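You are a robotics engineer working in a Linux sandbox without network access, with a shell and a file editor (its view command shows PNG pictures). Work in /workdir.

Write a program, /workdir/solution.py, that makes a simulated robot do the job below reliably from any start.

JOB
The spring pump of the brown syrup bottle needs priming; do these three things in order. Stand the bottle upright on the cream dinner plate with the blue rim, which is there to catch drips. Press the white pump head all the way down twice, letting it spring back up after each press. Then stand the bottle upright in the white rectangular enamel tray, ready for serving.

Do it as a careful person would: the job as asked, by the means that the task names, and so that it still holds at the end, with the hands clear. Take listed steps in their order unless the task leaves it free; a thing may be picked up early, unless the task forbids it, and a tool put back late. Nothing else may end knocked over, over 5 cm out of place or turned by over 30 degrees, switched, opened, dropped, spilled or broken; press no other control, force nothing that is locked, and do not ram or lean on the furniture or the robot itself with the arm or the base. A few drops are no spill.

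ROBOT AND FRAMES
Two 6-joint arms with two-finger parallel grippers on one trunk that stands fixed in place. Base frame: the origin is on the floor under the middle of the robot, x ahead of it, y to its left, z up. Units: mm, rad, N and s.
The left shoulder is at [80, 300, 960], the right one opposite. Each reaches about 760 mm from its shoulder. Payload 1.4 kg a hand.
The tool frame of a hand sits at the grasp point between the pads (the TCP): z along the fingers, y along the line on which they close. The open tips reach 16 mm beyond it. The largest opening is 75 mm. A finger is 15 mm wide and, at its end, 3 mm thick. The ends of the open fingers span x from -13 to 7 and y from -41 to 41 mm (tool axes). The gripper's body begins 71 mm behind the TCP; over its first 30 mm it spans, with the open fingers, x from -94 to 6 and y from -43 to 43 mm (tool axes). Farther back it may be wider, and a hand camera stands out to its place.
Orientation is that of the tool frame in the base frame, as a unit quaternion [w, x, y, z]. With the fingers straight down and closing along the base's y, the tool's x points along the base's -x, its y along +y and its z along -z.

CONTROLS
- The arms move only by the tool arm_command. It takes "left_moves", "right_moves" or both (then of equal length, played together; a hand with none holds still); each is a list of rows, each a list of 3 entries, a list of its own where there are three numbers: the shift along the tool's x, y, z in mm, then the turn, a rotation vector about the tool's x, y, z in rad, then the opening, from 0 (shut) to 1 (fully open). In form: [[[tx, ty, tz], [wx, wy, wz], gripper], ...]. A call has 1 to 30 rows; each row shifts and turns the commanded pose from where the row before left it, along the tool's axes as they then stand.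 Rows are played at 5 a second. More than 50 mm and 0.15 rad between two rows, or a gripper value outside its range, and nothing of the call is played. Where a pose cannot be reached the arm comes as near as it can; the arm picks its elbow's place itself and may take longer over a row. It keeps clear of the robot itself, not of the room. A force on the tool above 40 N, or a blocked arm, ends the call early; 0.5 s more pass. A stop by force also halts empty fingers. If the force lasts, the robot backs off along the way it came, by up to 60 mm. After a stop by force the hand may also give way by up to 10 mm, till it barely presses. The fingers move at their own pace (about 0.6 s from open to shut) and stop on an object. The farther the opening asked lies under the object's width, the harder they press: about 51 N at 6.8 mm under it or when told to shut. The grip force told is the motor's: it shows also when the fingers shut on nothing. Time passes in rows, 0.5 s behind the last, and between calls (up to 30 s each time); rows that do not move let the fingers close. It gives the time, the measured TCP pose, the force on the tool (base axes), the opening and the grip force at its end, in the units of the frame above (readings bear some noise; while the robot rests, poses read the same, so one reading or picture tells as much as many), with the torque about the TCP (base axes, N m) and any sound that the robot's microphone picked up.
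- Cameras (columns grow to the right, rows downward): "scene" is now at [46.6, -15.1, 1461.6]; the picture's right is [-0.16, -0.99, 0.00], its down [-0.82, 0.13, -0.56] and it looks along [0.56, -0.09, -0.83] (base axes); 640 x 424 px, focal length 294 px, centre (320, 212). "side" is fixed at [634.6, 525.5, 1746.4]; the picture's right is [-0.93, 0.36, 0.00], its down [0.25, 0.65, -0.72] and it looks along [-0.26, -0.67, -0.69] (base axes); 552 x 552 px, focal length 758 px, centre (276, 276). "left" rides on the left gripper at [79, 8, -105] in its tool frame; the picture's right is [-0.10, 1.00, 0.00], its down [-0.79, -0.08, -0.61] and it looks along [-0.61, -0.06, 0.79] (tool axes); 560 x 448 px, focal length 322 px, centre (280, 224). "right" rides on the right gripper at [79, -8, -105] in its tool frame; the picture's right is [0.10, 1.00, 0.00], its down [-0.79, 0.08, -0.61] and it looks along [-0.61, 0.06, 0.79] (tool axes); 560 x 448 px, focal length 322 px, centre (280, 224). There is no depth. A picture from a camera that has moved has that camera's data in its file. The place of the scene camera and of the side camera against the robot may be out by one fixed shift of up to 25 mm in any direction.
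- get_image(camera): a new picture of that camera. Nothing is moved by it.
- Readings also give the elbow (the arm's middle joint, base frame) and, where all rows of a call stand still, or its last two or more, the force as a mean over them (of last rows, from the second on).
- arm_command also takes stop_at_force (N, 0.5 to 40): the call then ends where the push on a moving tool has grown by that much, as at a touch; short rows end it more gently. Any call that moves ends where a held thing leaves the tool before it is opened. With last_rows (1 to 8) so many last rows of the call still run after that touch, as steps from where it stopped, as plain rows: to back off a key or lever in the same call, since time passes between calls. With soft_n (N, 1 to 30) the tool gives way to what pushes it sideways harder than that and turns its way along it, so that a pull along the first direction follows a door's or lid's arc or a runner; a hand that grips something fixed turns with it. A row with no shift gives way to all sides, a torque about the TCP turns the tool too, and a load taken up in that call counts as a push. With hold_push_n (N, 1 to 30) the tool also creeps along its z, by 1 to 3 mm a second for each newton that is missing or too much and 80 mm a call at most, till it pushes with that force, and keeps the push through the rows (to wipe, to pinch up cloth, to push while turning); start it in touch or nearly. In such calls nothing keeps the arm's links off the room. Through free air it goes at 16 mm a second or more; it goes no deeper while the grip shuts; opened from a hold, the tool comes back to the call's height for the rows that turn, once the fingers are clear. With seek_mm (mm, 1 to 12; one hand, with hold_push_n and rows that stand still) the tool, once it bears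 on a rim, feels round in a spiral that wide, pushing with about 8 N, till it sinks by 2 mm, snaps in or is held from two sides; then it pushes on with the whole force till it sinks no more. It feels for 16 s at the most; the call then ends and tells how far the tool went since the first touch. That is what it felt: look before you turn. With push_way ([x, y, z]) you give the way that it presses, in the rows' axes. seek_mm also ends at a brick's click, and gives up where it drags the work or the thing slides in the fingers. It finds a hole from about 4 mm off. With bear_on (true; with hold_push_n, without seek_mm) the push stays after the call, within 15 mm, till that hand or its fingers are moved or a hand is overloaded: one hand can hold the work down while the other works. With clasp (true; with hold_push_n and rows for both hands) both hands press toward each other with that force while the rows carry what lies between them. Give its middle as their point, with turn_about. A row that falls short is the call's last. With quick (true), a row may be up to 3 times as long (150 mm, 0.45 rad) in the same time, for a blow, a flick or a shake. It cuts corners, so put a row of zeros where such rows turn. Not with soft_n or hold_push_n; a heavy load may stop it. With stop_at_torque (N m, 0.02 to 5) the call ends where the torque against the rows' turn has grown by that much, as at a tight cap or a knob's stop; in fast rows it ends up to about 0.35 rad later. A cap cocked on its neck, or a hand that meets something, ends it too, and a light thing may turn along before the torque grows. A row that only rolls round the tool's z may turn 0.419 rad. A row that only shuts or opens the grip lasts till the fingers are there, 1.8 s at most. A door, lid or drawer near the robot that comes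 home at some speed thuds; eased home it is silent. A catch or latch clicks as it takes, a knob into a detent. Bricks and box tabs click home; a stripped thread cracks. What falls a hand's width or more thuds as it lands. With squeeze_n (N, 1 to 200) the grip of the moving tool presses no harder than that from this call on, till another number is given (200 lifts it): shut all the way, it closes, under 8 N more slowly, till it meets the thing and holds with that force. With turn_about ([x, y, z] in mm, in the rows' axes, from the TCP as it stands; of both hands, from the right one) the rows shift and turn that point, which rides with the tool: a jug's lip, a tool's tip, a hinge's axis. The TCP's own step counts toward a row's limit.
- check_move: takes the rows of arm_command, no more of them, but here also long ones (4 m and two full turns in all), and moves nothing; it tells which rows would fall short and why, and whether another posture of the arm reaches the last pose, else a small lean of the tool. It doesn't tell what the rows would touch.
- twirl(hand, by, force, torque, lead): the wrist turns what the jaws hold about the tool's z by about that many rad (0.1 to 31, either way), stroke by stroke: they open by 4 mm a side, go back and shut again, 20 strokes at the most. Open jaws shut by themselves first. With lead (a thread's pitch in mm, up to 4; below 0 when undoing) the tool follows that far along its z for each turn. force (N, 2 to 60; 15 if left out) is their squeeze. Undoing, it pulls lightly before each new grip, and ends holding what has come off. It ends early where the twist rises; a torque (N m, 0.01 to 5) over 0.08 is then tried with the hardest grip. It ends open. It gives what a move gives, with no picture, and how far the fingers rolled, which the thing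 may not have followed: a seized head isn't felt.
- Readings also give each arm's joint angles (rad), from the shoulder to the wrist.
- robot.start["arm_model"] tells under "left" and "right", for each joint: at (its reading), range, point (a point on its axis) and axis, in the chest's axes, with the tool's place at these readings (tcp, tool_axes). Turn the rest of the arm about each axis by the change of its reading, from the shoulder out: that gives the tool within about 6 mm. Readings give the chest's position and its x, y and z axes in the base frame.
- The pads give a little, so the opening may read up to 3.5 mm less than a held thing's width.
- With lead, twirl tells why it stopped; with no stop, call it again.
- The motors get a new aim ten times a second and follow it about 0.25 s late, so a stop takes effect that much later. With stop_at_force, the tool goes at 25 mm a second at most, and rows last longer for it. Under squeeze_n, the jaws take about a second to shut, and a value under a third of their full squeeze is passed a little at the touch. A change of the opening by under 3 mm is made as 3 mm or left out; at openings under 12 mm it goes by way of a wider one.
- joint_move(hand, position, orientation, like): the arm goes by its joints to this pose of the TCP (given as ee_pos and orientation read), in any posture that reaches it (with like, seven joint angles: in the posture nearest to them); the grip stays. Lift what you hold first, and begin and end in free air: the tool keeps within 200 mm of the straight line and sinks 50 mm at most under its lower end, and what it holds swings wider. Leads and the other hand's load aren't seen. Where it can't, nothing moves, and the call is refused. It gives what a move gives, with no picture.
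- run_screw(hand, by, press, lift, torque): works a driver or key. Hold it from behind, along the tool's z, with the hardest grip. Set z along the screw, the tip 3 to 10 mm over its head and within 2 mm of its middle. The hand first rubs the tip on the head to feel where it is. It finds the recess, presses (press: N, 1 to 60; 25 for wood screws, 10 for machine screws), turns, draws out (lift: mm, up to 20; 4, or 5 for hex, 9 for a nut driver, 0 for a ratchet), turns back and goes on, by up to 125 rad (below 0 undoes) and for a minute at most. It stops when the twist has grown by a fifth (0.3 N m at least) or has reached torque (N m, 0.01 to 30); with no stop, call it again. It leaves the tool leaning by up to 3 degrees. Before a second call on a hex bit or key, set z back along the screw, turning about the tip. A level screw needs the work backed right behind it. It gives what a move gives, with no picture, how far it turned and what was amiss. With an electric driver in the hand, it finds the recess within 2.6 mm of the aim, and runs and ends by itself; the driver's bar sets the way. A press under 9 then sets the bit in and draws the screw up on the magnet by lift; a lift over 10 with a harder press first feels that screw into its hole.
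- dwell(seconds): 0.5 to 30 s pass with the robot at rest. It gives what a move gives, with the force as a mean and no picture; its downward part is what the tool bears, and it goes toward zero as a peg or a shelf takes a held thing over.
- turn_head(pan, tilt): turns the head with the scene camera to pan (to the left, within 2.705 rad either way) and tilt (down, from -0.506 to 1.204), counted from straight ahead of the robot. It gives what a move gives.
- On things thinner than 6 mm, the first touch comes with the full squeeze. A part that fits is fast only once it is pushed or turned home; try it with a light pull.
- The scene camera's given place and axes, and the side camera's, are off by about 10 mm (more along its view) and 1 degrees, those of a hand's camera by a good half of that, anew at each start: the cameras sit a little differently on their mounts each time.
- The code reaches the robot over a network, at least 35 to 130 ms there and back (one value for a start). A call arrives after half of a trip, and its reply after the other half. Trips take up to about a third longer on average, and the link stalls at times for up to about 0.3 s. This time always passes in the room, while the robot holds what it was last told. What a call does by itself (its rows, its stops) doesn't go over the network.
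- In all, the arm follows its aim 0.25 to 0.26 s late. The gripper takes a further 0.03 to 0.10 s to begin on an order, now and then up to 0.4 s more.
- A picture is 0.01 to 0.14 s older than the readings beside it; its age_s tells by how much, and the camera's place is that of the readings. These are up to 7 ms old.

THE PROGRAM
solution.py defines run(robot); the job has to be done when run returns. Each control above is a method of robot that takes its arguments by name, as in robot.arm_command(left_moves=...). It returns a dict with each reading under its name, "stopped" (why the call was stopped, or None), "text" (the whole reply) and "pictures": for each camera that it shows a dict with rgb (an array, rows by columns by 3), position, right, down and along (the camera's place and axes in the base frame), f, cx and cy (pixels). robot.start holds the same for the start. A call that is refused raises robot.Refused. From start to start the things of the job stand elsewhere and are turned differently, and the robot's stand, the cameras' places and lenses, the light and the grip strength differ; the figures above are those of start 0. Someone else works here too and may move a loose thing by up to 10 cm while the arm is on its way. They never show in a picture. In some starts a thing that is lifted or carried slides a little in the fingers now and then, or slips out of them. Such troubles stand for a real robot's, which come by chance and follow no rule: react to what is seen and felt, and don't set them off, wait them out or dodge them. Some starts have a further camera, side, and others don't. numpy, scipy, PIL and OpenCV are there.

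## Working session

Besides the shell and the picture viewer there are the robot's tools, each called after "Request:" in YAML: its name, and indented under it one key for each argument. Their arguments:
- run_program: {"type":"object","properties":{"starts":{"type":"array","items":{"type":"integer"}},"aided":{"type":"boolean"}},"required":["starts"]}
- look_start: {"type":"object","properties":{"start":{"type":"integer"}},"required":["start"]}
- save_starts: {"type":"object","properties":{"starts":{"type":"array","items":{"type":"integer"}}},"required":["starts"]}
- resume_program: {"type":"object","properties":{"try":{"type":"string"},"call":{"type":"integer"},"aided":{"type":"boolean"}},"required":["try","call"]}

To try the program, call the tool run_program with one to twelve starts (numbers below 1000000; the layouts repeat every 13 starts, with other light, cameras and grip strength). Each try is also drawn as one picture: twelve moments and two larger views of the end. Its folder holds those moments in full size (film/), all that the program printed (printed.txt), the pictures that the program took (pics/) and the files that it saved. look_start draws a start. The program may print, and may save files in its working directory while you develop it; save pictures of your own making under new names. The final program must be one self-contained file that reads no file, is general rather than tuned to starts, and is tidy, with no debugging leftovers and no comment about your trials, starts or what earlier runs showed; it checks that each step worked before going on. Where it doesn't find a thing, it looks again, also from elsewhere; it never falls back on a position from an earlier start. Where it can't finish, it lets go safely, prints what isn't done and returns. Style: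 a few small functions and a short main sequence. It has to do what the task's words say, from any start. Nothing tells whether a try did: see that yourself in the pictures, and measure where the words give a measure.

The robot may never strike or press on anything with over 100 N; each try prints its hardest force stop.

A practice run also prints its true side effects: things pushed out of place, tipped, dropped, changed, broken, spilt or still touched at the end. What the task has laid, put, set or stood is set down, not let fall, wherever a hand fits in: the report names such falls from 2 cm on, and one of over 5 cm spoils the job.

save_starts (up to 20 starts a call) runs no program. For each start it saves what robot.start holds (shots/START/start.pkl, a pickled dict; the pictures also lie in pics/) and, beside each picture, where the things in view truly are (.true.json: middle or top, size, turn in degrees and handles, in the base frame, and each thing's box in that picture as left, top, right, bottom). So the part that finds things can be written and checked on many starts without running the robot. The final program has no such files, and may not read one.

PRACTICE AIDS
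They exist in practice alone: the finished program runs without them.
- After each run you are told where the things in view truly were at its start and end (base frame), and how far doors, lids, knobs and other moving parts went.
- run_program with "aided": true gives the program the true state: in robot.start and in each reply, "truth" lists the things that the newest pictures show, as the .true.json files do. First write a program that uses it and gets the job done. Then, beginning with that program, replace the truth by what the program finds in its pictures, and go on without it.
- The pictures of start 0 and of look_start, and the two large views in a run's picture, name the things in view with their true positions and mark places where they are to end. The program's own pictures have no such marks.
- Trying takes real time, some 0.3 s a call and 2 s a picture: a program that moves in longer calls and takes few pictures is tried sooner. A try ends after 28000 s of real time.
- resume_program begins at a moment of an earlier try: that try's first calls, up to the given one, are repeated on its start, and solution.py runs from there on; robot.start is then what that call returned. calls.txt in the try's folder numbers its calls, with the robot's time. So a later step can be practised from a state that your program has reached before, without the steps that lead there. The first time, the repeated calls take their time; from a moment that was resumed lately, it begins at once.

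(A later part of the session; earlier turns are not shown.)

```bash
cd /workdir && sed -n '22,165p' runs/016_start2/log.txt | cut -c1-190 | grep -v -E "mount|dish|bottle \[|SURVEY|true rel" | awk 'NR<=62 || NR>=72'
```

```text
    17 r t 16.3 p [ 458.5   24.4 1047.4] az 10 pi 14 err [-3.2 -1.2 -1.2] load 0.0 w 75.0   | true [501.0, 35.0, 977.0] tilt 0 yaw 20.0 pump -0.0
    18 r t 17.1 p [ 481.3   31.1 1048.8] az 10 pi 14 err [-2.2 -0.2  3.2] load 0.0 w 75.0   | true [501.0, 35.0, 977.0] tilt 0 yaw 20.0 pump -0.0
  sight 19 [25.3  0.3 -1.1] jump [2.1 1.6 2.1] lean [-0.2  0. ] sunk -0.0 sup 0.63 (first 0.63) | true [501.0, 35.0, 977.0] tilt 0 yaw 20.0 pump -0.0
    20 r t 18.4 p [ 506.1   35.8 1047.7] az 10 pi 14 err [-2.5 -1.   3. ] load 0.0 w 75.0   | true [501.0, 35.0, 977.0] tilt 0 yaw 20.0 pump -0.0
  sight 21 [-0.6  0.7  1.4] jump [-0.1 -0.2  0.1] lean [0.5 1. ] sunk -0.0 sup 0.61 (first 0.61) | true [501.0, 35.0, 977.0] tilt 0 yaw 20.0 pump -0.0
    22 r t 20.1 p [ 506.1   35.8 1047.7] az 10 pi 14 err [-1.8 -0.1  1.8] load 0.0 w 34.9   | true [501.0, 35.0, 977.0] tilt 0 yaw 20.0 pump -0.0
    23 r t 21.0 p [ 506.1   35.8 1063.5] az 10 pi 14 err [ -2.2  -0.3 -13.5] load -0.2 w 34.7   | true [500.0, 35.0, 977.0] tilt 0 yaw 20.0 pump -0.0
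    24 r t 21.7 p [ 506.1   35.8 1064. ] az 10 pi 14 err [ -1.9  -0.6 -13. ] load 1.0 w 34.7   | true [500.0, 35.0, 977.0] tilt 0 yaw 20.0 pump -0.0
    25 r t 22.6 p [ 506.1   35.8 1065. ] az 10 pi 14 err [ -1.9  -0.6 -13.3] load 2.1 w 34.7   | true [500.0, 35.0, 977.0] tilt 0 yaw 20.0 pump -0.0
    26 r t 23.4 p [ 506.1   35.8 1065.7] az 10 pi 14 err [ -2.4  -0.1 -13.5] load 3.3 w 34.7   | true [500.0, 35.0, 977.0] tilt 0 yaw 20.0 pump -0.0
    27 r t 24.2 p [ 506.1   35.8 1066.2] az 10 pi 14 err [ -2.4  -0.  -13.6] load 4.4 w 34.7   | true [500.0, 34.0, 978.0] tilt 1 yaw 20.0 pump -0.0
    28 r t 25.0 p [ 506.1   35.8 1066.6] az 10 pi 14 err [-1.2  0.8 -9.5] load 5.6 w 34.7   | true [502.0, 36.0, 981.0] tilt 1 yaw 20.0 pump -0.0
    29 r t 25.8 p [ 506.1   35.8 1071.1] az 10 pi 14 err [ 1.6  1.4 -4.7] load 6.4 w 34.7   | true [505.0, 39.0, 990.0] tilt 2 yaw 20.0 pump -0.0
    30 r t 26.6 p [ 506.1   35.8 1080.4] az 10 pi 14 err [ 2.8  3.3 -4.5] load 6.8 w 34.7   | true [508.0, 42.0, 999.0] tilt 2 yaw 20.0 pump -0.0
    31 r t 27.4 p [ 506.1   35.8 1089.9] az 10 pi 14 err [4.9 3.9 0.1] load 7.2 w 34.7   | true [510.0, 43.0, 1013.0] tilt 3 yaw 20.0 pump -0.0
    32 r t 28.2 p [ 506.1   35.8 1104. ] az 10 pi 14 err [5.4 5.3 0.1] load 7.2 w 34.7   | true [511.0, 45.0, 1027.0] tilt 4 yaw 20.0 pump -0.0
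    33 r t 29.0 p [ 506.1   35.8 1104.5] az 10 pi 14 err [ 5.4  5.4 -0.3] load 7.2 w 34.7   | true [511.0, 45.0, 1027.0] tilt 4 yaw 20.0 pump -0.0
    34 r t 29.8 p [ 517.    10.6 1104.5] az 12 pi 14 err [ 5.4  4.4 12.8] load 7.2 w 34.7   | true [524.0, 18.0, 1041.0] tilt 5 yaw 22.0 pump -0.0
    35 r t 30.6 p [ 527.9  -14.6 1104.5] az 15 pi 14 err [6.3 2.9 2.8] load 6.7 w 34.7   | true [535.0, -11.0, 1031.0] tilt 3 yaw 24.0 pump -0.0
    36 r t 31.5 p [ 538.8  -39.8 1104.5] az 17 pi 14 err [5.9 3.5 4.5] load 6.6 w 34.2   | true [545.0, -38.0, 1031.0] tilt 5 yaw 29.0 pump -0.0
    37 r t 32.3 p [ 549.6  -65.  1104.5] az 20 pi 14 err [5.8 2.4 0.1] load 6.4 w 34.2   | true [556.0, -66.0, 1026.0] tilt 5 yaw 32.0 pump -0.0
    38 r t 33.2 p [ 560.5  -90.2 1104.5] az 22 pi 14 err [6.2 2.5 0.4] load 6.4 w 34.2   | true [569.0, -91.0, 1027.0] tilt 6 yaw 34.0 pump -0.0
    39 r t 34.0 p [ 571.4 -115.5 1104.5] az 25 pi 14 err [ 5.4  0.8 -0.7] load 6.4 w 34.2   | true [579.0, -118.0, 1027.0] tilt 6 yaw 36.0 pump -0.0
    40 r t 34.9 p [ 582.3 -140.7 1104.5] az 27 pi 14 err [ 0.9  0.4 -0.5] load 6.4 w 34.2   | true [586.0, -145.0, 1028.0] tilt 7 yaw 39.0 pump -0.0
    41 r t 35.7 p [ 593.2 -165.9 1104.5] az 30 pi 14 err [ 0.1 -1.   8.6] load 6.4 w 34.2   | true [598.0, -171.0, 1038.0] tilt 8 yaw 41.0 pump -0.0
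    42 r t 36.5 p [ 593.2 -165.9 1104.5] az 30 pi 14 err [-0.1  0.2  4. ] load 6.1 w 34.2   | true [597.0, -171.0, 1034.0] tilt 7 yaw 42.0 pump -0.0
  hover spot [ 578.1 -165.6  905. ] rel plate [-9.  5.] rel tray [ 103. -608.]
  sight 43 [-5.9  0.3  0.9] jump [0. 0. 0.] lean [-0.3 -2.9] sunk 0.0 sup 0.68 (first 0.68) | true [597.0, -171.0, 1033.0] tilt 7 yaw 42.0 pump -0.0
  held [ 20. -10.   0.] score 1.50
    45 r t 42.0 p [ 593.2 -165.9 1094.5] az 30 pi 14 err [-0.1  0.3  7. ] load 5.8 w 34.2   | true [597.0, -171.0, 1026.0] tilt 7 yaw 42.0 pump -0.0
    46 r t 42.8 p [ 593.2 -165.9 1087.5] az 30 pi 14 err [-1.   0.7 -1.6] load 5.3 w 34.2   | true [594.0, -172.0, 1010.0] tilt 6 yaw 42.0 pump -0.0
    47 r t 43.6 p [ 593.2 -165.9 1071.9] az 30 pi 14 err [-0.7  0.2  1.9] load 5.4 w 34.2   | true [595.0, -172.0, 998.0] tilt 6 yaw 42.0 pump -0.0
    48 r t 44.4 p [ 593.2 -165.9 1059.8] az 30 pi 14 err [-0.2 -0.5  0.7] load 5.2 w 34.2   | true [595.0, -172.0, 986.0] tilt 6 yaw 42.0 pump -0.0
    49 r t 45.2 p [ 593.2 -165.9 1046.5] az 30 pi 14 err [ 1.2 -0.4 13.7] load 5.2 w 34.2   | true [599.0, -171.0, 986.0] tilt 8 yaw 42.0 pump -0.0
    50 r t 46.0 p [ 593.2 -165.9 1046.2] az 30 pi 14 err [ 0.9  0.5 13.7] load 4.1 w 34.2   | true [599.0, -171.0, 986.0] tilt 8 yaw 42.0 pump -0.0
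    51 r t 46.8 p [ 593.2 -165.9 1045.9] az 30 pi 14 err [ 0.8  0.8 13.5] load 3.0 w 34.2   | true [599.0, -171.0, 986.0] tilt 8 yaw 42.0 pump -0.0
    52 r t 47.6 p [ 593.2 -165.9 1045.4] az 30 pi 14 err [ 0.7  0.7 13.1] load 1.9 w 34.2   | true [599.0, -171.0, 986.0] tilt 8 yaw 42.0 pump -0.0
    53 r t 48.4 p [ 593.2 -165.9 1044.5] az 30 pi 14 err [ 0.6  0.9 13.5] load 0.9 w 34.2   | true [599.0, -171.0, 986.0] tilt 8 yaw 42.0 pump -0.0
    54 r t 49.2 p [ 593.2 -165.9 1044. ] az 30 pi 14 err [ 0.6  0.5 13.4] load -0.2 w 34.2   | true [599.0, -171.0, 986.0] tilt 8 yaw 42.0 pump -0.0
    55 r t 50.0 p [ 593.2 -165.9 1057.4] az 30 pi 14 err [0.8 0.1 0.8] load 0.0 w 34.2   | true [598.0, -171.0, 986.0] tilt 7 yaw 42.0 pump -0.0
  down spot [ 578.1 -165.6  905. ] rel plate [-8.  5.] rel tray [ 104. -608.]
  held [ 20. -10.   0.] score 1.30
    57 r t 51.0 p [ 593.2 -165.9 1058.2] az 30 pi 14 err [ 0.8  0.5 -0.2] load 0.0 w 34.2   | true [598.0, -171.0, 986.0] tilt 7 yaw 42.0 pump -0.0
    58 r t 52.4 p [ 593.2 -165.9 1058.2] az 30 pi 14 err [ 1.5 -2.8 -1.4] load 0.0 w 56.1   | true [605.0, -177.0, 982.0] tilt 0 yaw 36.0 pump -0.0
    59 r t 53.9 p [ 593.2 -165.9 1058.2] az 30 pi 14 err [ 0.8 -2.2 -2.5] load 0.0 w 75.0   | true [605.0, -177.0, 982.0] tilt 0 yaw 36.0 pump -0.0
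    60 r t 54.8 p [ 558.5 -185.9 1062.2] az 30 pi 14 err [3.1 1.7 0.7] load 0.0 w 75.0   | true [605.0, -177.0, 982.0] tilt 0 yaw 36.0 pump -0.0
    61 r t 55.6 p [ 523.9 -205.9 1066.2] az 30 pi 14 err [3.4 1.3 2. ] load 0.0 w 75.0   | true [605.0, -177.0, 982.0] tilt 0 yaw 36.0 pump -0.0
    62 r t 56.5 p [ 489.2 -225.9 1070.2] az 30 pi 14 err [3.4 1.3 3.2] load 0.0 w 75.0   | true [605.0, -177.0, 982.0] tilt 0 yaw 36.0 pump -0.0
    63 r t 57.4 p [ 489.2 -225.9 1115.2] az 30 pi 14 err [ 0.7  1.4 -6.1] load 0.0 w 75.0   | true [605.0, -177.0, 982.0] tilt 0 yaw 36.0 pump -0.0
    64 r t 58.3 p [ 489.2 -225.9 1160.2] az 30 pi 14 err [ 1.   1.1 -5.8] load 0.0 w 75.0   | true [605.0, -177.0, 982.0] tilt 0 yaw 36.0 pump -0.0
    65 r t 59.3 p [ 330. -300. 1310.] az 0 pi 10 err [-3.9 -0.5  9.2] load 0.0 w 75.0   | true [605.0, -177.0, 982.0] tilt 0 yaw 36.0 pump -0.0
  plan cost 2.6 right [14.  5. 25.] [ 574.3 -169.9  905. ] 263 relays
    67 r t 62.6 p [ 417.2 -201.7 1150.5] az 5 pi 20 err [ 0.  -0.4  2.4] load 0.0 w 75.0   | true [605.0, -177.0, 982.0] tilt 0 yaw 36.0 pump -0.0
    68 r t 63.5 p [ 417.2 -201.7 1105.5] az 5 pi 20 err [ 1.6  0.7 -0.2] load 0.0 w 75.0   | true [605.0, -177.0, 982.0] tilt 0 yaw 36.0 pump -0.0
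    69 r t 64.4 p [ 417.2 -201.7 1060.5] az 5 pi 20 err [-0.1  0.5  3.8] load 0.0 w 75.0   | true [605.0, -177.0, 982.0] tilt 0 yaw 36.0 pump -0.0
  sight 70 [201.4   4.2 -27.9] jump [ 12.9   5.7 -10.9] lean [ 2.9 -1.3] sunk -0.0 sup 0.70 (first 0.42) | true [605.0, -177.0, 982.0] tilt 0 yaw 36.0 pump -0.0
  held [0. 0. 0.] score 1.77
  offset [ 19.3   0.4 -15.6]
    72 r t 67.2 p [ 451.  -197.7 1053.5] az 5 pi 19 err [-2.3 -0.3 -1.2] load 0.0 w 75.0   | true [605.0, -177.0, 982.0] tilt 0 yaw 36.0 pump -0.0
    73 r t 68.1 p [ 484.9 -193.7 1046.6] az 5 pi 17 err [-3.9 -0.  -4.1] load 0.0 w 75.0   | true [605.0, -177.0, 982.0] tilt 0 yaw 36.0 pump -0.0
    74 r t 69.0 p [ 518.8 -189.7 1039.6] az 5 pi 16 err [-3.9 -0.  -3. ] load 0.0 w 75.0   | true [605.0, -177.0, 982.0] tilt 0 yaw 36.0 pump -0.0
    75 r t 69.8 p [ 552.7 -185.7 1032.6] az 5 pi 14 err [-3.7  0.1 -1.2] load 0.0 w 75.0   | true [605.0, -177.0, 982.0] tilt 0 yaw 36.0 pump -0.0
    85 r t 77.3 p [ 608.2 -179.5 1068.7] az 5 pi 14 err [ -2.2   1.8 -13.4] load 1.8 w 35.4   | true [605.0, -177.0, 982.0] tilt 0 yaw 37.0 pump -0.0
    86 r t 78.1 p [ 608.2 -179.5 1069.3] az 5 pi 14 err [ -2.    1.7 -13.6] load 2.8 w 35.4   | true [605.0, -177.0, 982.0] tilt 0 yaw 37.0 pump -0.0
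    87 r t 78.9 p [ 608.2 -179.5 1069.7] az 5 pi 14 err [ -2.    0.9 -13.2] load 3.8 w 35.4   | true [605.0, -177.0, 982.0] tilt 0 yaw 37.0 pump -0.0
    88 r t 79.7 p [ 608.2 -179.5 1070.5] az 5 pi 14 err [ -1.8   1.5 -13.3] load 4.8 w 35.4   | true [605.0, -177.0, 982.0] tilt 0 yaw 37.0 pump -0.0
    89 r t 80.5 p [ 608.2 -179.5 1071.2] az 5 pi 14 err [ -1.1   1.3 -11.1] load 5.8 w 35.4   | true [606.0, -177.0, 985.0] tilt 0 yaw 37.0 pump -0.0
    90 r t 81.3 p [ 608.2 -179.5 1074.1] az 5 pi 14 err [ 1.6  1.3 -5.6] load 6.6 w 35.4   | true [610.0, -176.0, 993.0] tilt 2 yaw 37.0 pump -0.0
    91 r t 82.1 p [ 608.2 -179.5 1082.5] az 5 pi 14 err [4.1 3.3 8.6] load 7.0 w 36.4   | true [620.0, -180.0, 984.0] tilt 3 yaw 42.0 pump -0.0
    92 r t 82.9 p [ 608.2 -179.5 1103.6] az 5 pi 14 err [ 4.   3.2 -8.3] load 6.4 w 30.8   | true [616.0, -181.0, 987.0] tilt 4 yaw 42.0 pump -0.0
    93 r t 84.6 p [ 608.2 -179.5 1103.6] az 5 pi 14 err [  2.8   3.3 -15.2] load 6.4 w 30.8 stopped in row 3 (right hand): the arm was blocked; the commanded pose is now the measured one  | 
  sight 94 [  8.7  -0.9 -27.8] jump [0. 0. 0.] lean [-3.1  2.2] sunk 0.0 sup 0.54 (first 0.54) | true [613.0, -182.0, 984.0] tilt 4 yaw 42.0 pump -0.0
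    95 r t 90.0 p [ 608.2 -179.5 1102.4] az 5 pi 14 err [ 5.7  1.7 -1.2] load 7.5 w 30.8   | true [619.0, -181.0, 992.0] tilt 3 yaw 42.0 pump -0.0
    96 r t 90.8 p [ 608.2 -179.5 1115.2] az 5 pi 14 err [6.7 2.9 7.5] load 7.6 w 30.8   | true [624.0, -179.0, 1015.0] tilt 3 yaw 42.0 pump -0.0
    97 r t 91.6 p [ 608.2 -179.5 1131.4] az 5 pi 14 err [ 6.5  2.1 -0.2] load 7.0 w 30.8   | true [622.0, -181.0, 1023.0] tilt 3 yaw 42.0 pump -0.0
    98 r t 92.4 p [ 608.2 -179.5 1131.4] az 5 pi 14 err [6.4 2.6 0.3] load 7.0 w 30.8   | true [622.0, -180.0, 1024.0] tilt 3 yaw 42.0 pump -0.0
    99 r t 93.2 p [ 608.2 -179.5 1131.4] az 5 pi 14 err [6.6 2.5 2.7] load 7.0 w 30.8   | true [622.0, -178.0, 1026.0] tilt 3 yaw 42.0 pump -0.0
    100 r t 94.0 p [ 608.2 -179.5 1131.4] az 5 pi 14 err [6.6 2.7 2.7] load 6.9 w 30.8   | true [622.0, -177.0, 1026.0] tilt 2 yaw 42.0 pump -0.0
    101 r t 94.8 p [ 608.2 -179.5 1131.4] az 5 pi 14 err [6.5 3.3 1.9] load 6.8 w 30.4   | true [623.0, -173.0, 1025.0] tilt 2 yaw 44.0 pump -0.0
    102 r t 95.6 p [ 608.2 -179.5 1131.4] az 5 pi 14 err [ 6.6  3.  -0. ] load 6.7 w 30.6   | true [624.0, -173.0, 1023.0] tilt 2 yaw 44.0 pump -0.0
    103 r t 96.4 p [ 608.2 -179.5 1131.4] az 5 pi 14 err [5.7 2.8 0.9] load 6.7 w 30.6   | true [623.0, -173.0, 1024.0] tilt 3 yaw 44.0 pump -0.0
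    104 r t 97.2 p [ 608.2 -179.5 1131.4] az 5 pi 14 err [5.7 2.8 0.9] load 6.7 w 30.6   | true [623.0, -173.0, 1024.0] tilt 3 yaw 44.0 pump -0.0
    105 r t 98.0 p [ 600.3 -176.2 1131.4] az 12 pi 14 err [6.  3.2 2.3] load 6.7 w 30.4   | true [617.0, -169.0, 1026.0] tilt 3 yaw 50.0 pump -0.0
    106 r t 98.8 p [ 592.4 -172.8 1131.4] az 18 pi 14 err [ 5.3  2.4 -0.7] load 6.6 w 30.4   | true [609.0, -166.0, 1023.0] tilt 3 yaw 57.0 pump -0.0
    107 r t 99.7 p [ 584.5 -169.5 1131.4] az 25 pi 14 err [ 5.6  2.3 -1.1] load 6.6 w 30.4   | true [602.0, -163.0, 1023.0] tilt 4 yaw 63.0 pump -0.0
    108 r t 100.4 p [ 584.5 -169.5 1131.4] az 25 pi 14 err [ 5.4  2.3 -0.7] load 6.7 w 30.4   | true [602.0, -163.0, 1023.0] tilt 4 yaw 63.0 pump -0.0
  hover spot [ 574.3 -169.9  905. ] rel plate [-4. 13.] rel tray [ 108. -600.]
  sight 109 [  8.4   0.1 -27.9] jump [0. 0. 0.] lean [ 0.1 -2. ] sunk -0.0 sup 0.54 (first 0.54) | true [602.0, -163.0, 1023.0] tilt 4 yaw 63.0 pump -0.0
  held [12.5 10.   0. ] score 1.76
    111 r t 105.9 p [ 584.5 -169.5 1116.7] az 25 pi 14 err [3.6 2.  2.6] load 6.7 w 30.4   | true [600.0, -163.0, 1012.0] tilt 4 yaw 63.0 pump -0.0
    112 r t 106.7 p [ 584.5 -169.5 1105.3] az 25 pi 14 err [2.1 1.7 5.7] load 6.5 w 30.4   | true [600.0, -163.0, 1004.0] tilt 4 yaw 64.0 pump -0.0
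    113 r t 107.5 p [ 584.5 -169.5 1097. ] az 25 pi 14 err [0.6 1.2 5.8] load 6.1 w 30.4   | true [597.0, -164.0, 996.0] tilt 4 yaw 64.0 pump -0.0
    114 r t 108.3 p [ 584.5 -169.5 1088.8] az 25 pi 14 err [-0.4  1.   1.8] load 5.6 w 30.4   | true [595.0, -165.0, 984.0] tilt 3 yaw 64.0 pump -0.0
    115 r t 109.2 p [ 584.5 -169.5 1076.6] az 25 pi 14 err [ 0.1  1.3 13.7] load 5.5 w 30.4   | true [599.0, -164.0, 985.0] tilt 5 yaw 64.0 pump -0.0
    116 r t 110.0 p [ 584.5 -169.5 1076.3] az 25 pi 14 err [ 0.2  1.5 13.5] load 4.5 w 30.4   | true [599.0, -164.0, 985.0] tilt 5 yaw 64.0 pump -0.0
    117 r t 110.8 p [ 584.5 -169.5 1075.8] az 25 pi 14 err [ 0.3  1.1 13. ] load 3.4 w 30.4   | true [599.0, -164.0, 985.0] tilt 5 yaw 64.0 pump -0.0
    118 r t 111.6 p [ 584.5 -169.5 1074.8] az 25 pi 14 err [ 0.1  1.5 13.6] load 2.4 w 30.4   | true [599.0, -164.0, 985.0] tilt 5 yaw 64.0 pump -0.0
    119 r t 112.4 p [ 584.5 -169.5 1074.4] az 25 pi 14 err [ 0.   1.2 13.6] load 1.4 w 30.4   | true [599.0, -164.0, 985.0] tilt 5 yaw 64.0 pump -0.0
    120 r t 113.2 p [ 584.5 -169.5 1074. ] az 25 pi 14 err [ 0.1  1.1 13.4] load 0.3 w 30.4   | true [599.0, -164.0, 985.0] tilt 5 yaw 64.0 pump -0.0
    121 r t 114.0 p [ 584.5 -169.5 1087.4] az 25 pi 14 err [0.3 0.8 0.5] load 0.0 w 30.4   | true [599.0, -164.0, 985.0] tilt 5 yaw 64.0 pump -0.0
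  down spot [ 574.3 -169.9  905. ] rel plate [-7. 12.] rel tray [ 105. -601.]
  held [20.   2.5  0. ] score 1.70
    123 r t 115.0 p [ 584.5 -169.5 1087.9] az 25 pi 14 err [ 0.5  0.6 -0.1] load 0.0 w 30.4   | true [599.0, -164.0, 985.0] tilt 5 yaw 64.0 pump -0.0
    124 r t 116.4 p [ 584.5 -169.5 1087.9] az 25 pi 14 err [ 0.3  0.6 -0.5] load 0.0 w 56.4   | true [610.0, -165.0, 982.0] tilt 0 yaw 68.0 pump -0.0
    125 r t 117.8 p [ 584.5 -169.5 1087.9] az 25 pi 14 err [-0.2  0.9 -2.2] load 0.0 w 74.5   | true [610.0, -165.0, 982.0] tilt 0 yaw 68.0 pump -0.0
    126 r t 118.7 p [ 548.2 -186.4 1091.9] az 25 pi 14 err [2.6 1.6 0.6] load 0.0 w 74.5   | true [610.0, -165.0, 982.0] tilt 0 yaw 68.0 pump -0.0
    127 r t 119.6 p [ 512.  -203.3 1095.9] az 25 pi 14 err [3.3 1.2 2.5] load 0.0 w 74.5   | true [610.0, -165.0, 982.0] tilt 0 yaw 68.0 pump -0.0
    128 r t 120.5 p [ 475.7 -220.2 1099.9] az 25 pi 14 err [3.3 0.9 4. ] load 0.0 w 74.5   | true [610.0, -165.0, 982.0] tilt 0 yaw 68.0 pump -0.0
    129 r t 121.4 p [ 475.7 -220.2 1144.9] az 25 pi 14 err [ 1.7  0.6 -6.9] load 0.0 w 74.5   | true [610.0, -165.0, 982.0] tilt 0 yaw 68.0 pump -0.0
    130 r t 122.3 p [ 475.7 -220.2 1189.9] az 25 pi 14 err [ 0.2  0.5 -4.1] load 0.0 w 74.5   | true [610.0, -165.0, 982.0] tilt 0 yaw 68.0 pump -0.0
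    131 r t 123.3 p [ 330. -300. 1310.] az 0 pi 10 err [-2.9  1.4  7.9] load 0.0 w 74.5   | true [610.0, -165.0, 982.0] tilt 0 yaw 68.0 pump -0.0
  plan cost 2.5 right [14. 10. 20.] [ 572.3 -175.9  905. ] 264 relays
    133 r t 126.6 p [ 433.3 -198.7 1136.4] az 10 pi 20 err [ 0.7 -0.   1.8] load 0.0 w 74.5   | true [610.0, -165.0, 982.0] tilt 0 yaw 68.0 pump -0.0
    134 r t 127.5 p [ 433.3 -198.7 1091.4] az 10 pi 20 err [ 1.4  0.3 -0.4] load 0.0 w 74.5   | true [610.0, -165.0, 982.0] tilt 0 yaw 68.0 pump -0.0
    135 r t 128.4 p [ 433.3 -198.7 1046.4] az 10 pi 20 err [0.5 0.2 4.4] load 0.0 w 74.5   | true [610.0, -165.0, 982.0] tilt 0 yaw 68.0 pump -0.0
  sight 136 [183.1   0.1  -8.7] jump [-5.7 -0.1  1.9] lean [0.1 0.8] sunk -0.0 sup 0.71 (first 0.71) | true [610.0, -165.0, 982.0] tilt 0 yaw 68.0 pump -0.0
  held [0. 0. 0.] score 1.71
  offset [13.1 -0.5 -9.9]
    138 r t 131.2 p [ 472.1 -191.8 1043.5] az 10 pi 18 err [-3.5 -0.3 -3.7] load 0.0 w 74.5   | true [610.0, -165.0, 982.0] tilt 0 yaw 68.0 pump -0.0
    139 r t 132.1 p [ 510.9 -184.9 1040.5] az 10 pi 16 err [-3.6 -0.  -2.3] load 0.0 w 74.5   | true [610.0, -165.0, 982.0] tilt 0 yaw 68.0 pump -0.0
    140 r t 133.0 p [ 549.6 -178.  1037.6] az 10 pi 14 err [-3.3  0.2 -1. ] load 0.0 w 74.5   | true [610.0, -165.0, 982.0] tilt 0 yaw 68.0 pump -0.0
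  sight 141 [71.  -1.  15.9] jump [ 3.5 -0.6  9. ] lean [-0.3  0.4] sunk -0.0 sup 0.67 (first 0.67) | true [610.0, -165.0, 982.0] tilt 0 yaw 68.0 pump -0.0
    142 r t 134.1 p [ 572.4 -174.5 1045.6] az 10 pi 14 err [-2.4  0.5  1.9] load 0.0 w 74.5   | true [610.0, -165.0, 982.0] tilt 0 yaw 68.0 pump -0.0
    143 r t 135.0 p [ 595.1 -171.  1053.5] az 10 pi 14 err [-2.6  0.8  2.6] load 0.0 w 74.5   | true [610.0, -165.0, 982.0] tilt 0 yaw 68.0 pump -0.0
```

```bash
cd /workdir && sed -n '8,90p' runs/016_start1/log.txt | cut -c1-190 | grep -v -E "mount|dish|bottle \[|SURVEY|true rel"; grep -h -A1 "hover" runs/016_start*/log.txt | grep sight | cut -c1-170
```

```text
  plan cost 4.9 left [ 14. -75.   0.] [510.1 -31.5 900. ] 112 relays
    6 l t 6.7 p [ 460.9  152.1 1147. ] az -75 pi 20 err [ 3.6  1.9 -4.8] load 0.0 w 75.0   | true [504.0, -47.0, 977.0] tilt 0 yaw -62.0 pump -0.0
    8 l t 7.7 p [ 460.9  152.1 1102. ] az -75 pi 20 err [ 3.   1.9 -3.9] load 0.0 w 75.0   | true [504.0, -47.0, 977.0] tilt 0 yaw -62.0 pump -0.0
    9 l t 8.6 p [ 460.9  152.1 1057. ] az -75 pi 20 err [ 2.9  1.9 -2.9] load 0.0 w 75.0   | true [504.0, -47.0, 977.0] tilt 0 yaw -62.0 pump -0.0
  sight 10 [202.7 -18.5 -15.1] jump [ 11.9 -15.7   0.4] lean [ 3.  -2.8] sunk -0.0 sup 0.66 (first 0.40) | true [504.0, -47.0, 977.0] tilt 0 yaw -62.0 pump -0.0
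  held [-2.5 -2.5  0. ] score 1.56
  offset [-11.7 -15.1  -8. ]
    12 l t 11.3 p [ 465.4  117.6 1053.2] az -75 pi 19 err [ 2.4  0.4 -3.2] load 0.0 w 75.0   | true [504.0, -47.0, 977.0] tilt 0 yaw -62.0 pump -0.0
    13 l t 12.2 p [ 469.8   83.2 1049.5] az -75 pi 17 err [-0.3  0.5  6.3] load 0.0 w 75.0   | true [504.0, -47.0, 977.0] tilt 0 yaw -62.0 pump -0.0
    14 l t 13.0 p [ 474.3   48.7 1045.7] az -75 pi 16 err [-0.7  1.1  5.1] load 0.0 w 75.0   | true [504.0, -47.0, 977.0] tilt 0 yaw -62.0 pump -0.0
    15 l t 13.8 p [ 478.7   14.3 1041.9] az -75 pi 14 err [-3.5  1.8 -0.9] load 0.0 w 75.0   | true [504.0, -47.0, 977.0] tilt 0 yaw -62.0 pump -0.0
  sight 16 [71.8 12.4  1.7] jump [5.4 4.9 5.2] lean [ 2. -1.] sunk 0.0 sup 0.64 (first 0.64) | true [504.0, -47.0, 977.0] tilt 0 yaw -62.0 pump -0.0
    17 l t 15.0 p [ 490.7   -6.7 1042.8] az -75 pi 14 err [-3.3  2.8 -0.9] load 0.0 w 75.0   | true [504.0, -47.0, 977.0] tilt 0 yaw -62.0 pump -0.0
    18 l t 15.8 p [ 502.8  -27.7 1043.6] az -75 pi 14 err [-1.5  2.3  3.1] load 0.0 w 75.0   | true [504.0, -47.0, 977.0] tilt 0 yaw -62.0 pump -0.0
  sight 19 [29.3 -0.5  0.6] jump [4.8 0.5 4.7] lean [-0.  -0.3] sunk -0.0 sup 0.57 (first 0.57) | true [504.0, -47.0, 977.0] tilt 0 yaw -62.0 pump -0.0
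    20 l t 17.1 p [ 509.9  -56.2 1044.2] az -75 pi 14 err [-1.6  1.8  3.3] load 0.0 w 75.0   | true [504.0, -47.0, 977.0] tilt 0 yaw -62.0 pump -0.0
  sight 21 [-1.   0.7  2.9] jump [-0.3 -0.6  3.3] lean [0.4 0.7] sunk 0.0 sup 0.57 (first 0.57) | true [504.0, -47.0, 977.0] tilt 0 yaw -62.0 pump -0.0
    22 l t 18.8 p [ 509.9  -56.2 1044.2] az -75 pi 14 err [-1.   1.8  3.3] load 0.0 w 34.0   | true [504.0, -47.0, 977.0] tilt 0 yaw -62.0 pump -0.0
    23 l t 19.6 p [ 509.9  -56.2 1061.5] az -75 pi 14 err [ -0.4   2.1 -13.3] load -0.3 w 34.0   | true [504.0, -46.0, 977.0] tilt 1 yaw -62.0 pump -0.0
    24 l t 20.4 p [ 509.9  -56.2 1062.2] az -75 pi 14 err [  0.    2.5 -13.2] load 1.0 w 34.0   | true [504.0, -46.0, 977.0] tilt 1 yaw -62.0 pump -0.0
    25 l t 21.1 p [ 509.9  -56.2 1063. ] az -75 pi 14 err [  0.7   3.4 -13.8] load 2.2 w 34.0   | true [504.0, -46.0, 978.0] tilt 1 yaw -62.0 pump -0.0
    26 l t 21.9 p [ 509.9  -56.2 1063.2] az -75 pi 14 err [  0.1   2.  -12.8] load 3.6 w 34.0   | true [504.0, -46.0, 978.0] tilt 1 yaw -62.0 pump -0.0
    27 l t 22.7 p [ 509.9  -56.2 1064.4] az -75 pi 14 err [ -0.5   1.9 -13.2] load 4.8 w 34.0   | true [503.0, -46.0, 978.0] tilt 1 yaw -62.0 pump -0.0
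    28 l t 23.4 p [ 509.9  -56.2 1065.2] az -75 pi 14 err [ 1.9  1.1 -7.8] load 6.1 w 34.0   | true [506.0, -48.0, 984.0] tilt 1 yaw -62.0 pump -0.0
    29 l t 24.2 p [ 509.9  -56.2 1071.4] az -75 pi 14 err [ 3.8 -0.2 -6. ] load 6.8 w 34.0   | true [509.0, -50.0, 991.0] tilt 1 yaw -62.0 pump -0.0
    30 l t 25.0 p [ 509.9  -56.2 1079.4] az -75 pi 14 err [ 5.7 -1.8  1.2] load 7.4 w 34.0   | true [512.0, -54.0, 1006.0] tilt 3 yaw -63.0 pump -0.0
    31 l t 25.7 p [ 509.9  -56.2 1094.6] az -75 pi 14 err [ 4.9 -2.9 -1.5] load 7.3 w 34.0   | true [512.0, -54.0, 1019.0] tilt 3 yaw -63.0 pump -0.0
    32 l t 26.5 p [ 509.9  -56.2 1102.5] az -75 pi 14 err [ 4.8 -2.6 -0.4] load 7.4 w 34.0   | true [512.0, -54.0, 1028.0] tilt 3 yaw -63.0 pump -0.0
    33 l t 27.3 p [ 509.9  -56.2 1102.5] az -75 pi 14 err [ 4.9 -2.6 -0.3] load 7.4 w 34.0   | true [512.0, -54.0, 1028.0] tilt 3 yaw -63.0 pump -0.0
    34 l t 28.1 p [ 509.9  -56.2 1102.5] az -68 pi 14 err [ 6.6 -2.8 12.1] load 7.4 w 34.0   | true [514.0, -57.0, 1041.0] tilt 4 yaw -56.0 pump -0.0
    35 l t 28.9 p [ 509.9  -56.2 1102.5] az -61 pi 14 err [ 6.1 -2.6  2.9] load 6.9 w 34.0   | true [510.0, -57.0, 1031.0] tilt 3 yaw -49.0 pump -0.0
    36 l t 29.7 p [ 509.9  -56.2 1102.5] az -55 pi 14 err [ 5.9 -2.9  4.8] load 6.8 w 34.0   | true [509.0, -58.0, 1033.0] tilt 4 yaw -42.0 pump -0.0
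    37 l t 30.5 p [ 509.9  -56.2 1102.5] az -48 pi 14 err [ 5.5 -3.2  1.6] load 6.6 w 34.0   | true [508.0, -60.0, 1030.0] tilt 4 yaw -36.0 pump -0.0
    38 l t 31.3 p [ 509.9  -56.2 1102.5] az -41 pi 14 err [ 5.9 -2.6  0.3] load 6.6 w 34.0   | true [507.0, -61.0, 1029.0] tilt 5 yaw -29.0 pump -0.0
    39 l t 32.1 p [ 509.9  -56.2 1102.5] az -34 pi 14 err [ 5.3 -2.6 -0.2] load 6.5 w 33.6   | true [505.0, -62.0, 1027.0] tilt 6 yaw -21.0 pump -0.0
    40 l t 33.0 p [ 509.9  -56.2 1102.5] az -27 pi 14 err [ 3.6 -0.9 -0.1] load 6.6 w 33.6   | true [497.0, -59.0, 1026.0] tilt 6 yaw -14.0 pump -0.0
    41 l t 33.8 p [ 509.9  -56.2 1102.5] az -20 pi 14 err [ 1.4  1.2 10.3] load 6.6 w 33.6   | true [496.0, -61.0, 1037.0] tilt 7 yaw -7.0 pump -0.0
    42 l t 34.6 p [ 509.9  -56.2 1102.5] az -14 pi 14 err [1.1 2.  3.4] load 6.2 w 33.6   | true [495.0, -61.0, 1031.0] tilt 8 yaw 0.0 pump -0.0
    43 l t 35.4 p [ 509.9  -56.2 1102.5] az -7 pi 14 err [0.6 2.6 2.6] load 6.0 w 33.6   | true [494.0, -63.0, 1031.0] tilt 8 yaw 6.0 pump -0.0
    44 l t 36.2 p [ 509.9  -56.2 1102.5] az 0 pi 14 err [0.5 2.5 0.1] load 5.9 w 33.6   | true [494.0, -65.0, 1029.0] tilt 9 yaw 13.0 pump -0.0
    45 l t 37.0 p [ 509.9  -56.2 1102.5] az 0 pi 14 err [0.7 2.4 1.4] load 5.9 w 33.6   | true [495.0, -65.0, 1030.0] tilt 9 yaw 13.0 pump -0.0
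  hover spot [510.1 -31.5 900. ] rel plate [-89. 253.] rel tray [  -1. -378.]
  sight 46 [-4.8 -1.9  0.6] jump [0. 0. 0.] lean [-2.8  0.9] sunk 0.0 sup 0.52 (first 0.52) | true [495.0, -65.0, 1030.0] tilt 9 yaw 13.0 pump -0.0
  held [-25.  -12.5   0. ] score 1.03
    48 l t 42.0 p [ 509.9  -56.2 1089.9] az 0 pi 14 err [1.4 1.4 7.3] load 5.8 w 33.6   | true [496.0, -66.0, 1024.0] tilt 9 yaw 13.0 pump -0.0
    49 l t 42.7 p [ 509.9  -56.2 1083.2] az 0 pi 14 err [0.8 1.7 0.6] load 5.0 w 33.6   | true [494.0, -65.0, 1010.0] tilt 9 yaw 13.0 pump -0.0
    50 l t 43.5 p [ 509.9  -56.2 1069.8] az 0 pi 14 err [ 0.   3.  -1.4] load 5.0 w 33.6   | true [493.0, -63.0, 995.0] tilt 9 yaw 13.0 pump -0.0
    51 l t 44.3 p [ 509.9  -56.2 1054.4] az 0 pi 14 err [-0.5  3.4  0.8] load 5.1 w 33.6   | true [492.0, -63.0, 982.0] tilt 9 yaw 13.0 pump -0.0
    52 l t 45.1 p [ 509.9  -56.2 1041.2] az 0 pi 14 err [ 1.4  1.8 13.7] load 5.0 w 33.6   | true [496.0, -66.0, 982.0] tilt 9 yaw 13.0 pump -0.0
    53 l t 45.8 p [ 509.9  -56.2 1040.9] az 0 pi 14 err [ 1.2  2.2 13.2] load 3.7 w 33.6   | true [496.0, -66.0, 982.0] tilt 9 yaw 13.0 pump -0.0
    54 l t 46.6 p [ 509.9  -56.2 1040.1] az 0 pi 14 err [ 1.   2.1 13.6] load 2.4 w 33.6   | true [496.0, -66.0, 982.0] tilt 9 yaw 13.0 pump -0.0
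    55 l t 47.3 p [ 509.9  -56.2 1039.7] az 0 pi 14 err [ 0.7  1.4 13.3] load 1.1 w 33.6   | true [496.0, -66.0, 982.0] tilt 9 yaw 13.0 pump -0.0
    56 l t 48.1 p [ 509.9  -56.2 1039. ] az 0 pi 14 err [ 1.3  2.  13.6] load -0.2 w 33.6   | true [496.0, -66.0, 982.0] tilt 9 yaw 13.0 pump -0.0
    57 l t 48.9 p [ 509.9  -56.2 1052.6] az 0 pi 14 err [-0.1  0.6  0.5] load 0.0 w 33.6   | true [495.0, -67.0, 982.0] tilt 9 yaw 13.0 pump -0.0
  down spot [510.1 -31.5 900. ] rel plate [-89. 251.] rel tray [  -1. -380.]
  held [-85. -20.   0.] score 0.90
    59 l t 49.8 p [ 509.9  -56.2 1053.1] az 0 pi 14 err [0.3 1.  0.1] load 0.0 w 33.6   | true [495.0, -67.0, 982.0] tilt 9 yaw 13.0 pump -0.0
    60 l t 51.2 p [ 509.9  -56.2 1053.1] az 0 pi 14 err [-1.5 -0.1 -2.6] load 0.0 w 56.7   | true [495.0, -74.0, 979.0] tilt 4 yaw 14.0 pump -0.0
    61 l t 53.0 p [ 509.9  -56.2 1053.1] az 0 pi 14 err [-3.2 -2.2 -4.5] load 0.0 w 74.8   | true [495.0, -80.0, 978.0] tilt 1 yaw 19.0 pump -0.0
    62 l t 53.8 p [ 469.9  -56.2 1057.1] az 0 pi 14 err [ 2.8 -4.5 -3. ] load 0.0 w 74.5   | true [491.0, -82.0, 977.0] tilt 0 yaw 14.0 pump -0.0
    63 l t 54.6 p [ 429.9  -56.2 1061.1] az 0 pi 14 err [ 2.2 -3.6 -1.5] load 0.0 w 74.5   | true [491.0, -82.0, 977.0] tilt 0 yaw 14.0 pump -0.0
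    64 l t 55.5 p [ 389.9  -56.2 1065.1] az 0 pi 14 err [ 1.9 -2.1 -3.1] load 0.0 w 74.5   | true [491.0, -82.0, 977.0] tilt 0 yaw 14.0 pump -0.0
    65 l t 56.3 p [ 389.9  -56.2 1110.1] az 0 pi 14 err [ 1.  -1.7 -7.7] load 0.0 w 74.5   | true [491.0, -82.0, 977.0] tilt 0 yaw 14.0 pump -0.0
    66 l t 57.2 p [ 389.9  -56.2 1155.1] az 0 pi 14 err [-0.1  0.1 -0.7] load 0.0 w 74.5   | true [491.0, -82.0, 977.0] tilt 0 yaw 14.0 pump -0.0
    67 l t 58.7 p [ 330.  300. 1310.] az 0 pi 10 err [-0.7  0.9  5. ] load 0.0 w 74.5   | true [491.0, -82.0, 977.0] tilt 0 yaw 14.0 pump -0.0
  plan cost 2.4 right [14.  5. 10.] [ 567.9 -286.5  905. ] 118 relays
    70 r t 62.1 p [ 308.   -81.7 1147. ] az 5 pi 20 err [-0.2 -0.6  1.8] load 0.0 w 75.0   | true [491.0, -82.0, 977.0] tilt 0 yaw 14.0 pump -0.0
    72 r t 63.0 p [ 308.   -81.7 1102. ] az 5 pi 20 err [-0.1  1.6  0.1] load 0.0 w 75.0   | true [491.0, -82.0, 977.0] tilt 0 yaw 14.0 pump -0.0
    73 r t 63.9 p [ 308.   -81.7 1057. ] az 5 pi 20 err [0.  1.  0.1] load 0.0 w 75.0   | true [491.0, -82.0, 977.0] tilt 0 yaw 14.0 pump -0.0
  sight 74 [152.3 -27.6 -17.1] jump [-36.  -26.6  -0.8] lean [ 2.3 -3.1] sunk -0.0 sup 0.74 (first 0.29) | true [491.0, -82.0, 977.0] tilt 0 yaw 14.0 pump -0.0
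  held [ 5. -5.  0.] score 1.85
  offset [-35.2 -29.8  -7. ]
    76 r t 66.7 p [ 337.8  -88.3 1051.3] az 5 pi 18 err [0.3 0.8 0.2] load 0.0 w 75.0   | true [491.0, -82.0, 977.0] tilt 0 yaw 14.0 pump -0.0
    77 r t 67.5 p [ 367.6  -95.  1045.6] az 5 pi 16 err [-0.9  0.5  3.1] load 0.0 w 75.0   | true [491.0, -82.0, 977.0] tilt 0 yaw 14.0 pump -0.0
  sight 48 [ 5.5 -1.1  6.8] jump [0. 0. 0.] lean [-1.6 -5.6] sunk -0.0 sup 0.53 (first 0.53) | true [410.0, -234.0, 1026.0] tilt 2 yaw -8.0 pump -0.0
  sight 104 [4.2 0.8 2.9] jump [0. 0. 0.] lean [ 1.8 -7.7] sunk -0.0 sup 0.52 (first 0.52) | true [497.0, -392.0, 1032.0] tilt 4 yaw 2.0 pump -0.0
  sight 262 [ 5.3  0.6 -1.3] jump [0. 0. 0.] lean [ 0.6 -5.8] sunk -0.0 sup 0.59 (first 0.59) | true [490.0, 79.0, 1023.0] tilt 2 yaw 56.0 pump -0.0
  sight 46 [-4.8 -1.9  0.6] jump [0. 0. 0.] lean [-2.8  0.9] sunk 0.0 sup 0.52 (first 0.52) | true [495.0, -65.0, 1030.0] tilt 9 yaw 13.0 pump -0.0
  sight 106 [10.2 -5.3  1.4] jump [0. 0. 0.] lean [7.  0.1] sunk -0.0 sup 0.41 (first 0.41) | true [567.0, -307.0, 1032.0] tilt 3 yaw 19.0 pump -0.0
  sight 255 [ 1.3 -0.2  1.3] jump [0. 0. 0.] lean [-0.5 -5.8] sunk -0.0 sup 0.67 (first 0.67) | true [553.0, -107.0, 1031.0] tilt 3 yaw 38.0 pump -0.0
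  sight 362 [ 2.7 -0.4  0.3] jump [0. 0. 0.] lean [ 0.7 -2.7] sunk -0.0 sup 0.64 (first 0.64) | true [510.0, 319.0, 1029.0] tilt 2 yaw 78.0 pump -0.0
  sight 43 [-5.9  0.3  0.9] jump [0. 0. 0.] lean [-0.3 -2.9] sunk 0.0 sup 0.68 (first 0.68) | true [597.0, -171.0, 1033.0] tilt 7 yaw 42.0 pump -0.0
  sight 109 [  8.4   0.1 -27.9] jump [0. 0. 0.] lean [ 0.1 -2. ] sunk -0.0 sup 0.54 (first 0.54) | true [602.0, -163.0, 1023.0] tilt 4 yaw 63.0 pump -0.0
  sight 163 [0.3 0.9 2. ] jump [0. 0. 0.] lean [ 1.9 -2.7] sunk -0.0 sup 0.61 (first 0.61) | true [594.0, -174.0, 1030.0] tilt 3 yaw 78.0 pump -0.0
  sight 58 [ 2.1 -0.2 -4.5] jump [0. 0. 0.] lean [ 0.8 -7.1] sunk 0.0 sup 0.63 (first 0.63) | true [582.0, -294.0, 1033.0] tilt 2 yaw 163.0 pump -0.0
  sight 271 [16.5  3.2 12.1] jump [0. 0. 0.] lean [ 3.4 -8.5] sunk -0.0 sup 0.48 (first 0.48) | true [477.0, 274.0, 1024.0] tilt 1 yaw -134.0 pump -0.0
  sight 49 [-4.2 -0.4 -2.4] jump [0. 0. 0.] lean [-1.  -3.7] sunk -0.0 sup 0.58 (first 0.58) | true [458.0, -290.0, 1032.0] tilt 3 yaw 59.0 pump -0.0
  sight 188 [-6.1 -0.1 -3.4] jump [0. 0. 0.] lean [-0.1 -2.7] sunk 0.0 sup 0.56 (first 0.56) | true [451.0, 280.0, 1023.0] tilt 2 yaw 104.0 pump -0.0
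  sight 55 [-2.1  0.1 -0.8] jump [0. 0. 0.] lean [-1.   0.1] sunk -0.0 sup 0.52 (first 0.52) | true [501.0, -270.0, 1032.0] tilt 2 yaw 122.0 pump -0.0
  sight 201 [ 1.3  0.1 -0.2] jump [0. 0. 0.] lean [-1.  -3.7] sunk 0.0 sup 0.63 (first 0.63) | true [459.0, 7.0, 1030.0] tilt 2 yaw 142.0 pump -0.0
  sight 268 [ 1.9 -0.  -0.4] jump [0. 0. 0.] lean [ 0.  -4.3] sunk 0.0 sup 0.54 (first 0.54) | true [497.0, 318.0, 1030.0] tilt 3 yaw 171.0 pump -0.0
```

```bash
cd /workdir && python3 - <<'E'
import pickle
def load(p):
    out=[]
    with open(p,'rb') as f:
        while True:
            try: out.append(pickle.load(f))
            except EOFError: return out
S=load('runs/016_start1/shots.pkl')
for s in S:
    if s['n'] in (46,): print(s)
K=load('runs/016_start1/kept.pkl')
print({k:v for k,v in K[0].items() if k!='hidden'})
E
cat kin.py | head -40
```

```text
{'n': 46, 'camera': 'left', 'true': {'cocoa syrup bottle': {'name': 'cocoa syrup bottle', 'centre': [495.0, -65.0, 1030.0], 'size': [80.0, 80.0, 154.0], 'yaw': 13.0, 'tilt': 9, 'foot_top_z': [945.0, 1115.0]}, 'dirty plate': {'name': 'dirty plate', 'centre': [584.0, -318.0, 912.0], 'size': [230.0, 230.0, 24.0], 'yaw': 125.0, 'tilt': 0, 'foot_top_z': [900.0, 924.0]}, 'enamel tray': {'name': 'enamel tray', 'centre': [496.0, 313.0, 915.0], 'size': [280.0, 170.0, 30.0], 'yaw': -51.0, 'tilt': 0, 'foot_top_z': [900.0, 930.0]}, 'syrup pump': {'name': 'syrup pump', 'centre': [506.0, -72.0, 1135.0], 'moves': 'slides', 'axis': [-0.06, -0.15, -0.99], 'now': -0.0, 'shut_open': [0.0, 16.0]}}, 'reads': {}}
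{'n': 10, 'hand': 'left', 'az': np.float64(-1.3089969389957474), 'pitch': 0.35, 'load': 0.0, 'place': array([ 440.47400212,  278.36185749, 1020.4364535 ]), 'axes': array([[ 0.96849731, -0.15033069,  0.19908065],
       [ 0.23329623,  0.2628526 , -0.93617326],
       [ 0.08835591,  0.95298098,  0.28960878]]), 'tcp': array([ 462.7272643 ,  153.81339813, 1053.68673046]), 'last': (array([ 510.11707587,  -31.46368672, 1047.        ]), array([0., 0.]), 0, 0), 'fit': (array([ 498.00296779,  -47.07881165, 1047.40189405]), array([-0.03269079, -0.06355701]), np.float64(-0.004448730578779132), np.float64(0.6623431840661503)), 'true': {'name': 'cocoa syrup bottle', 'centre': [504.0, -47.0, 977.0], 'size': [80.0, 80.0, 154.0], 'yaw': -62.0, 'tilt': 0, 'foot_top_z': [900.0, 1054.0]}, 'pump': {'name': 'syrup pump', 'centre': [484.0, -58.0, 1080.0], 'moves': 'slides', 'axis': [0.0, 0.0, -1.0], 'now': -0.0, 'shut_open': [0.0, 16.0]}}
import numpy as np
from scipy.spatial.transform import Rotation as Rot
SIDE={'left':1.0,'right':-1.0}
def axes(az,pitch):
    "fingers along azimuth az, pitch below level, closing level"
    return Rot.from_euler('ZY',[az,np.pi/2+pitch]).as_matrix()
def ik(hand,p,R):
    w=p-44*R[:,0]-166.3*R[:,2]-np.array([60,300*SIDE[hand],960])
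    q1=np.arctan2(w[1],w[0])
    th,a,b=Rot.from_matrix(Rot.from_euler('z',-q1).as_matrix()@R).as_euler('YXZ')
    if th<-np.pi/2: th+=2*np.pi
    r=np.hypot(w[0],w[1])-20-74*np.sin(th); z=w[2]-74*np.cos(th)
    L1,L2=264,np.hypot(245,60);d=np.hypot(r,z)
    c=(d*d-L1*L1-L2*L2)/(2*L1*L2)
    if abs(c)>1: return None
    e=np.arccos(c)
    q2=np.arctan2(r,z)-np.arctan2(L2*np.sin(e),L1+L2*np.cos(e))
    q3=e+np.arctan2(60,245)
    return np.array([q1,q2,q3,th-q2-q3,a,b]),d
if __name__=='__main__':
    from util import *
    np.set_printoptions(precision=2,suppress=True,linewidth=200)
    s=start(0)
    for h in SIDE:
        q=s[h+'_orientation'];print(ik(h,np.array(s[h+'_ee_pos']),Rot.from_quat(q[1:]+q[:1]).as_matrix()),s[h+'_joint angles'])
    for pitch in (0,15,30,45):
      print('pitch',pitch)
      for off in (0,30,60,75):
        ok=[]
        for r in range(200,820,10):
            o=ik('right',np.array([60+r,-300,1047.]),axes(np.radians(off),np.radians(pitch)))
            if o is not None and o[1]<505 and -1.4<o[0][1] and o[0][2]<2.95 and abs(o[0][3])<1.45 and abs(o[0][4])<1.45 and abs(o[0][5])<1.95: ok.append(r)
        print('  off',off,ok[:1],ok[-1:],len(ok))
    for i in range(13):
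        T=truth(i);b=T['cocoa syrup bottle'];sp=b['yaw']-90
        row=f'{i:2d} spout {(sp+180)%360-180:5.0f}'
        for n in ('cocoa syrup bottle','dirty plate','enamel tray'):
            c=T[n]['centre']
            row+=' | '+n.split()[-1]
            for h in SIDE:
```

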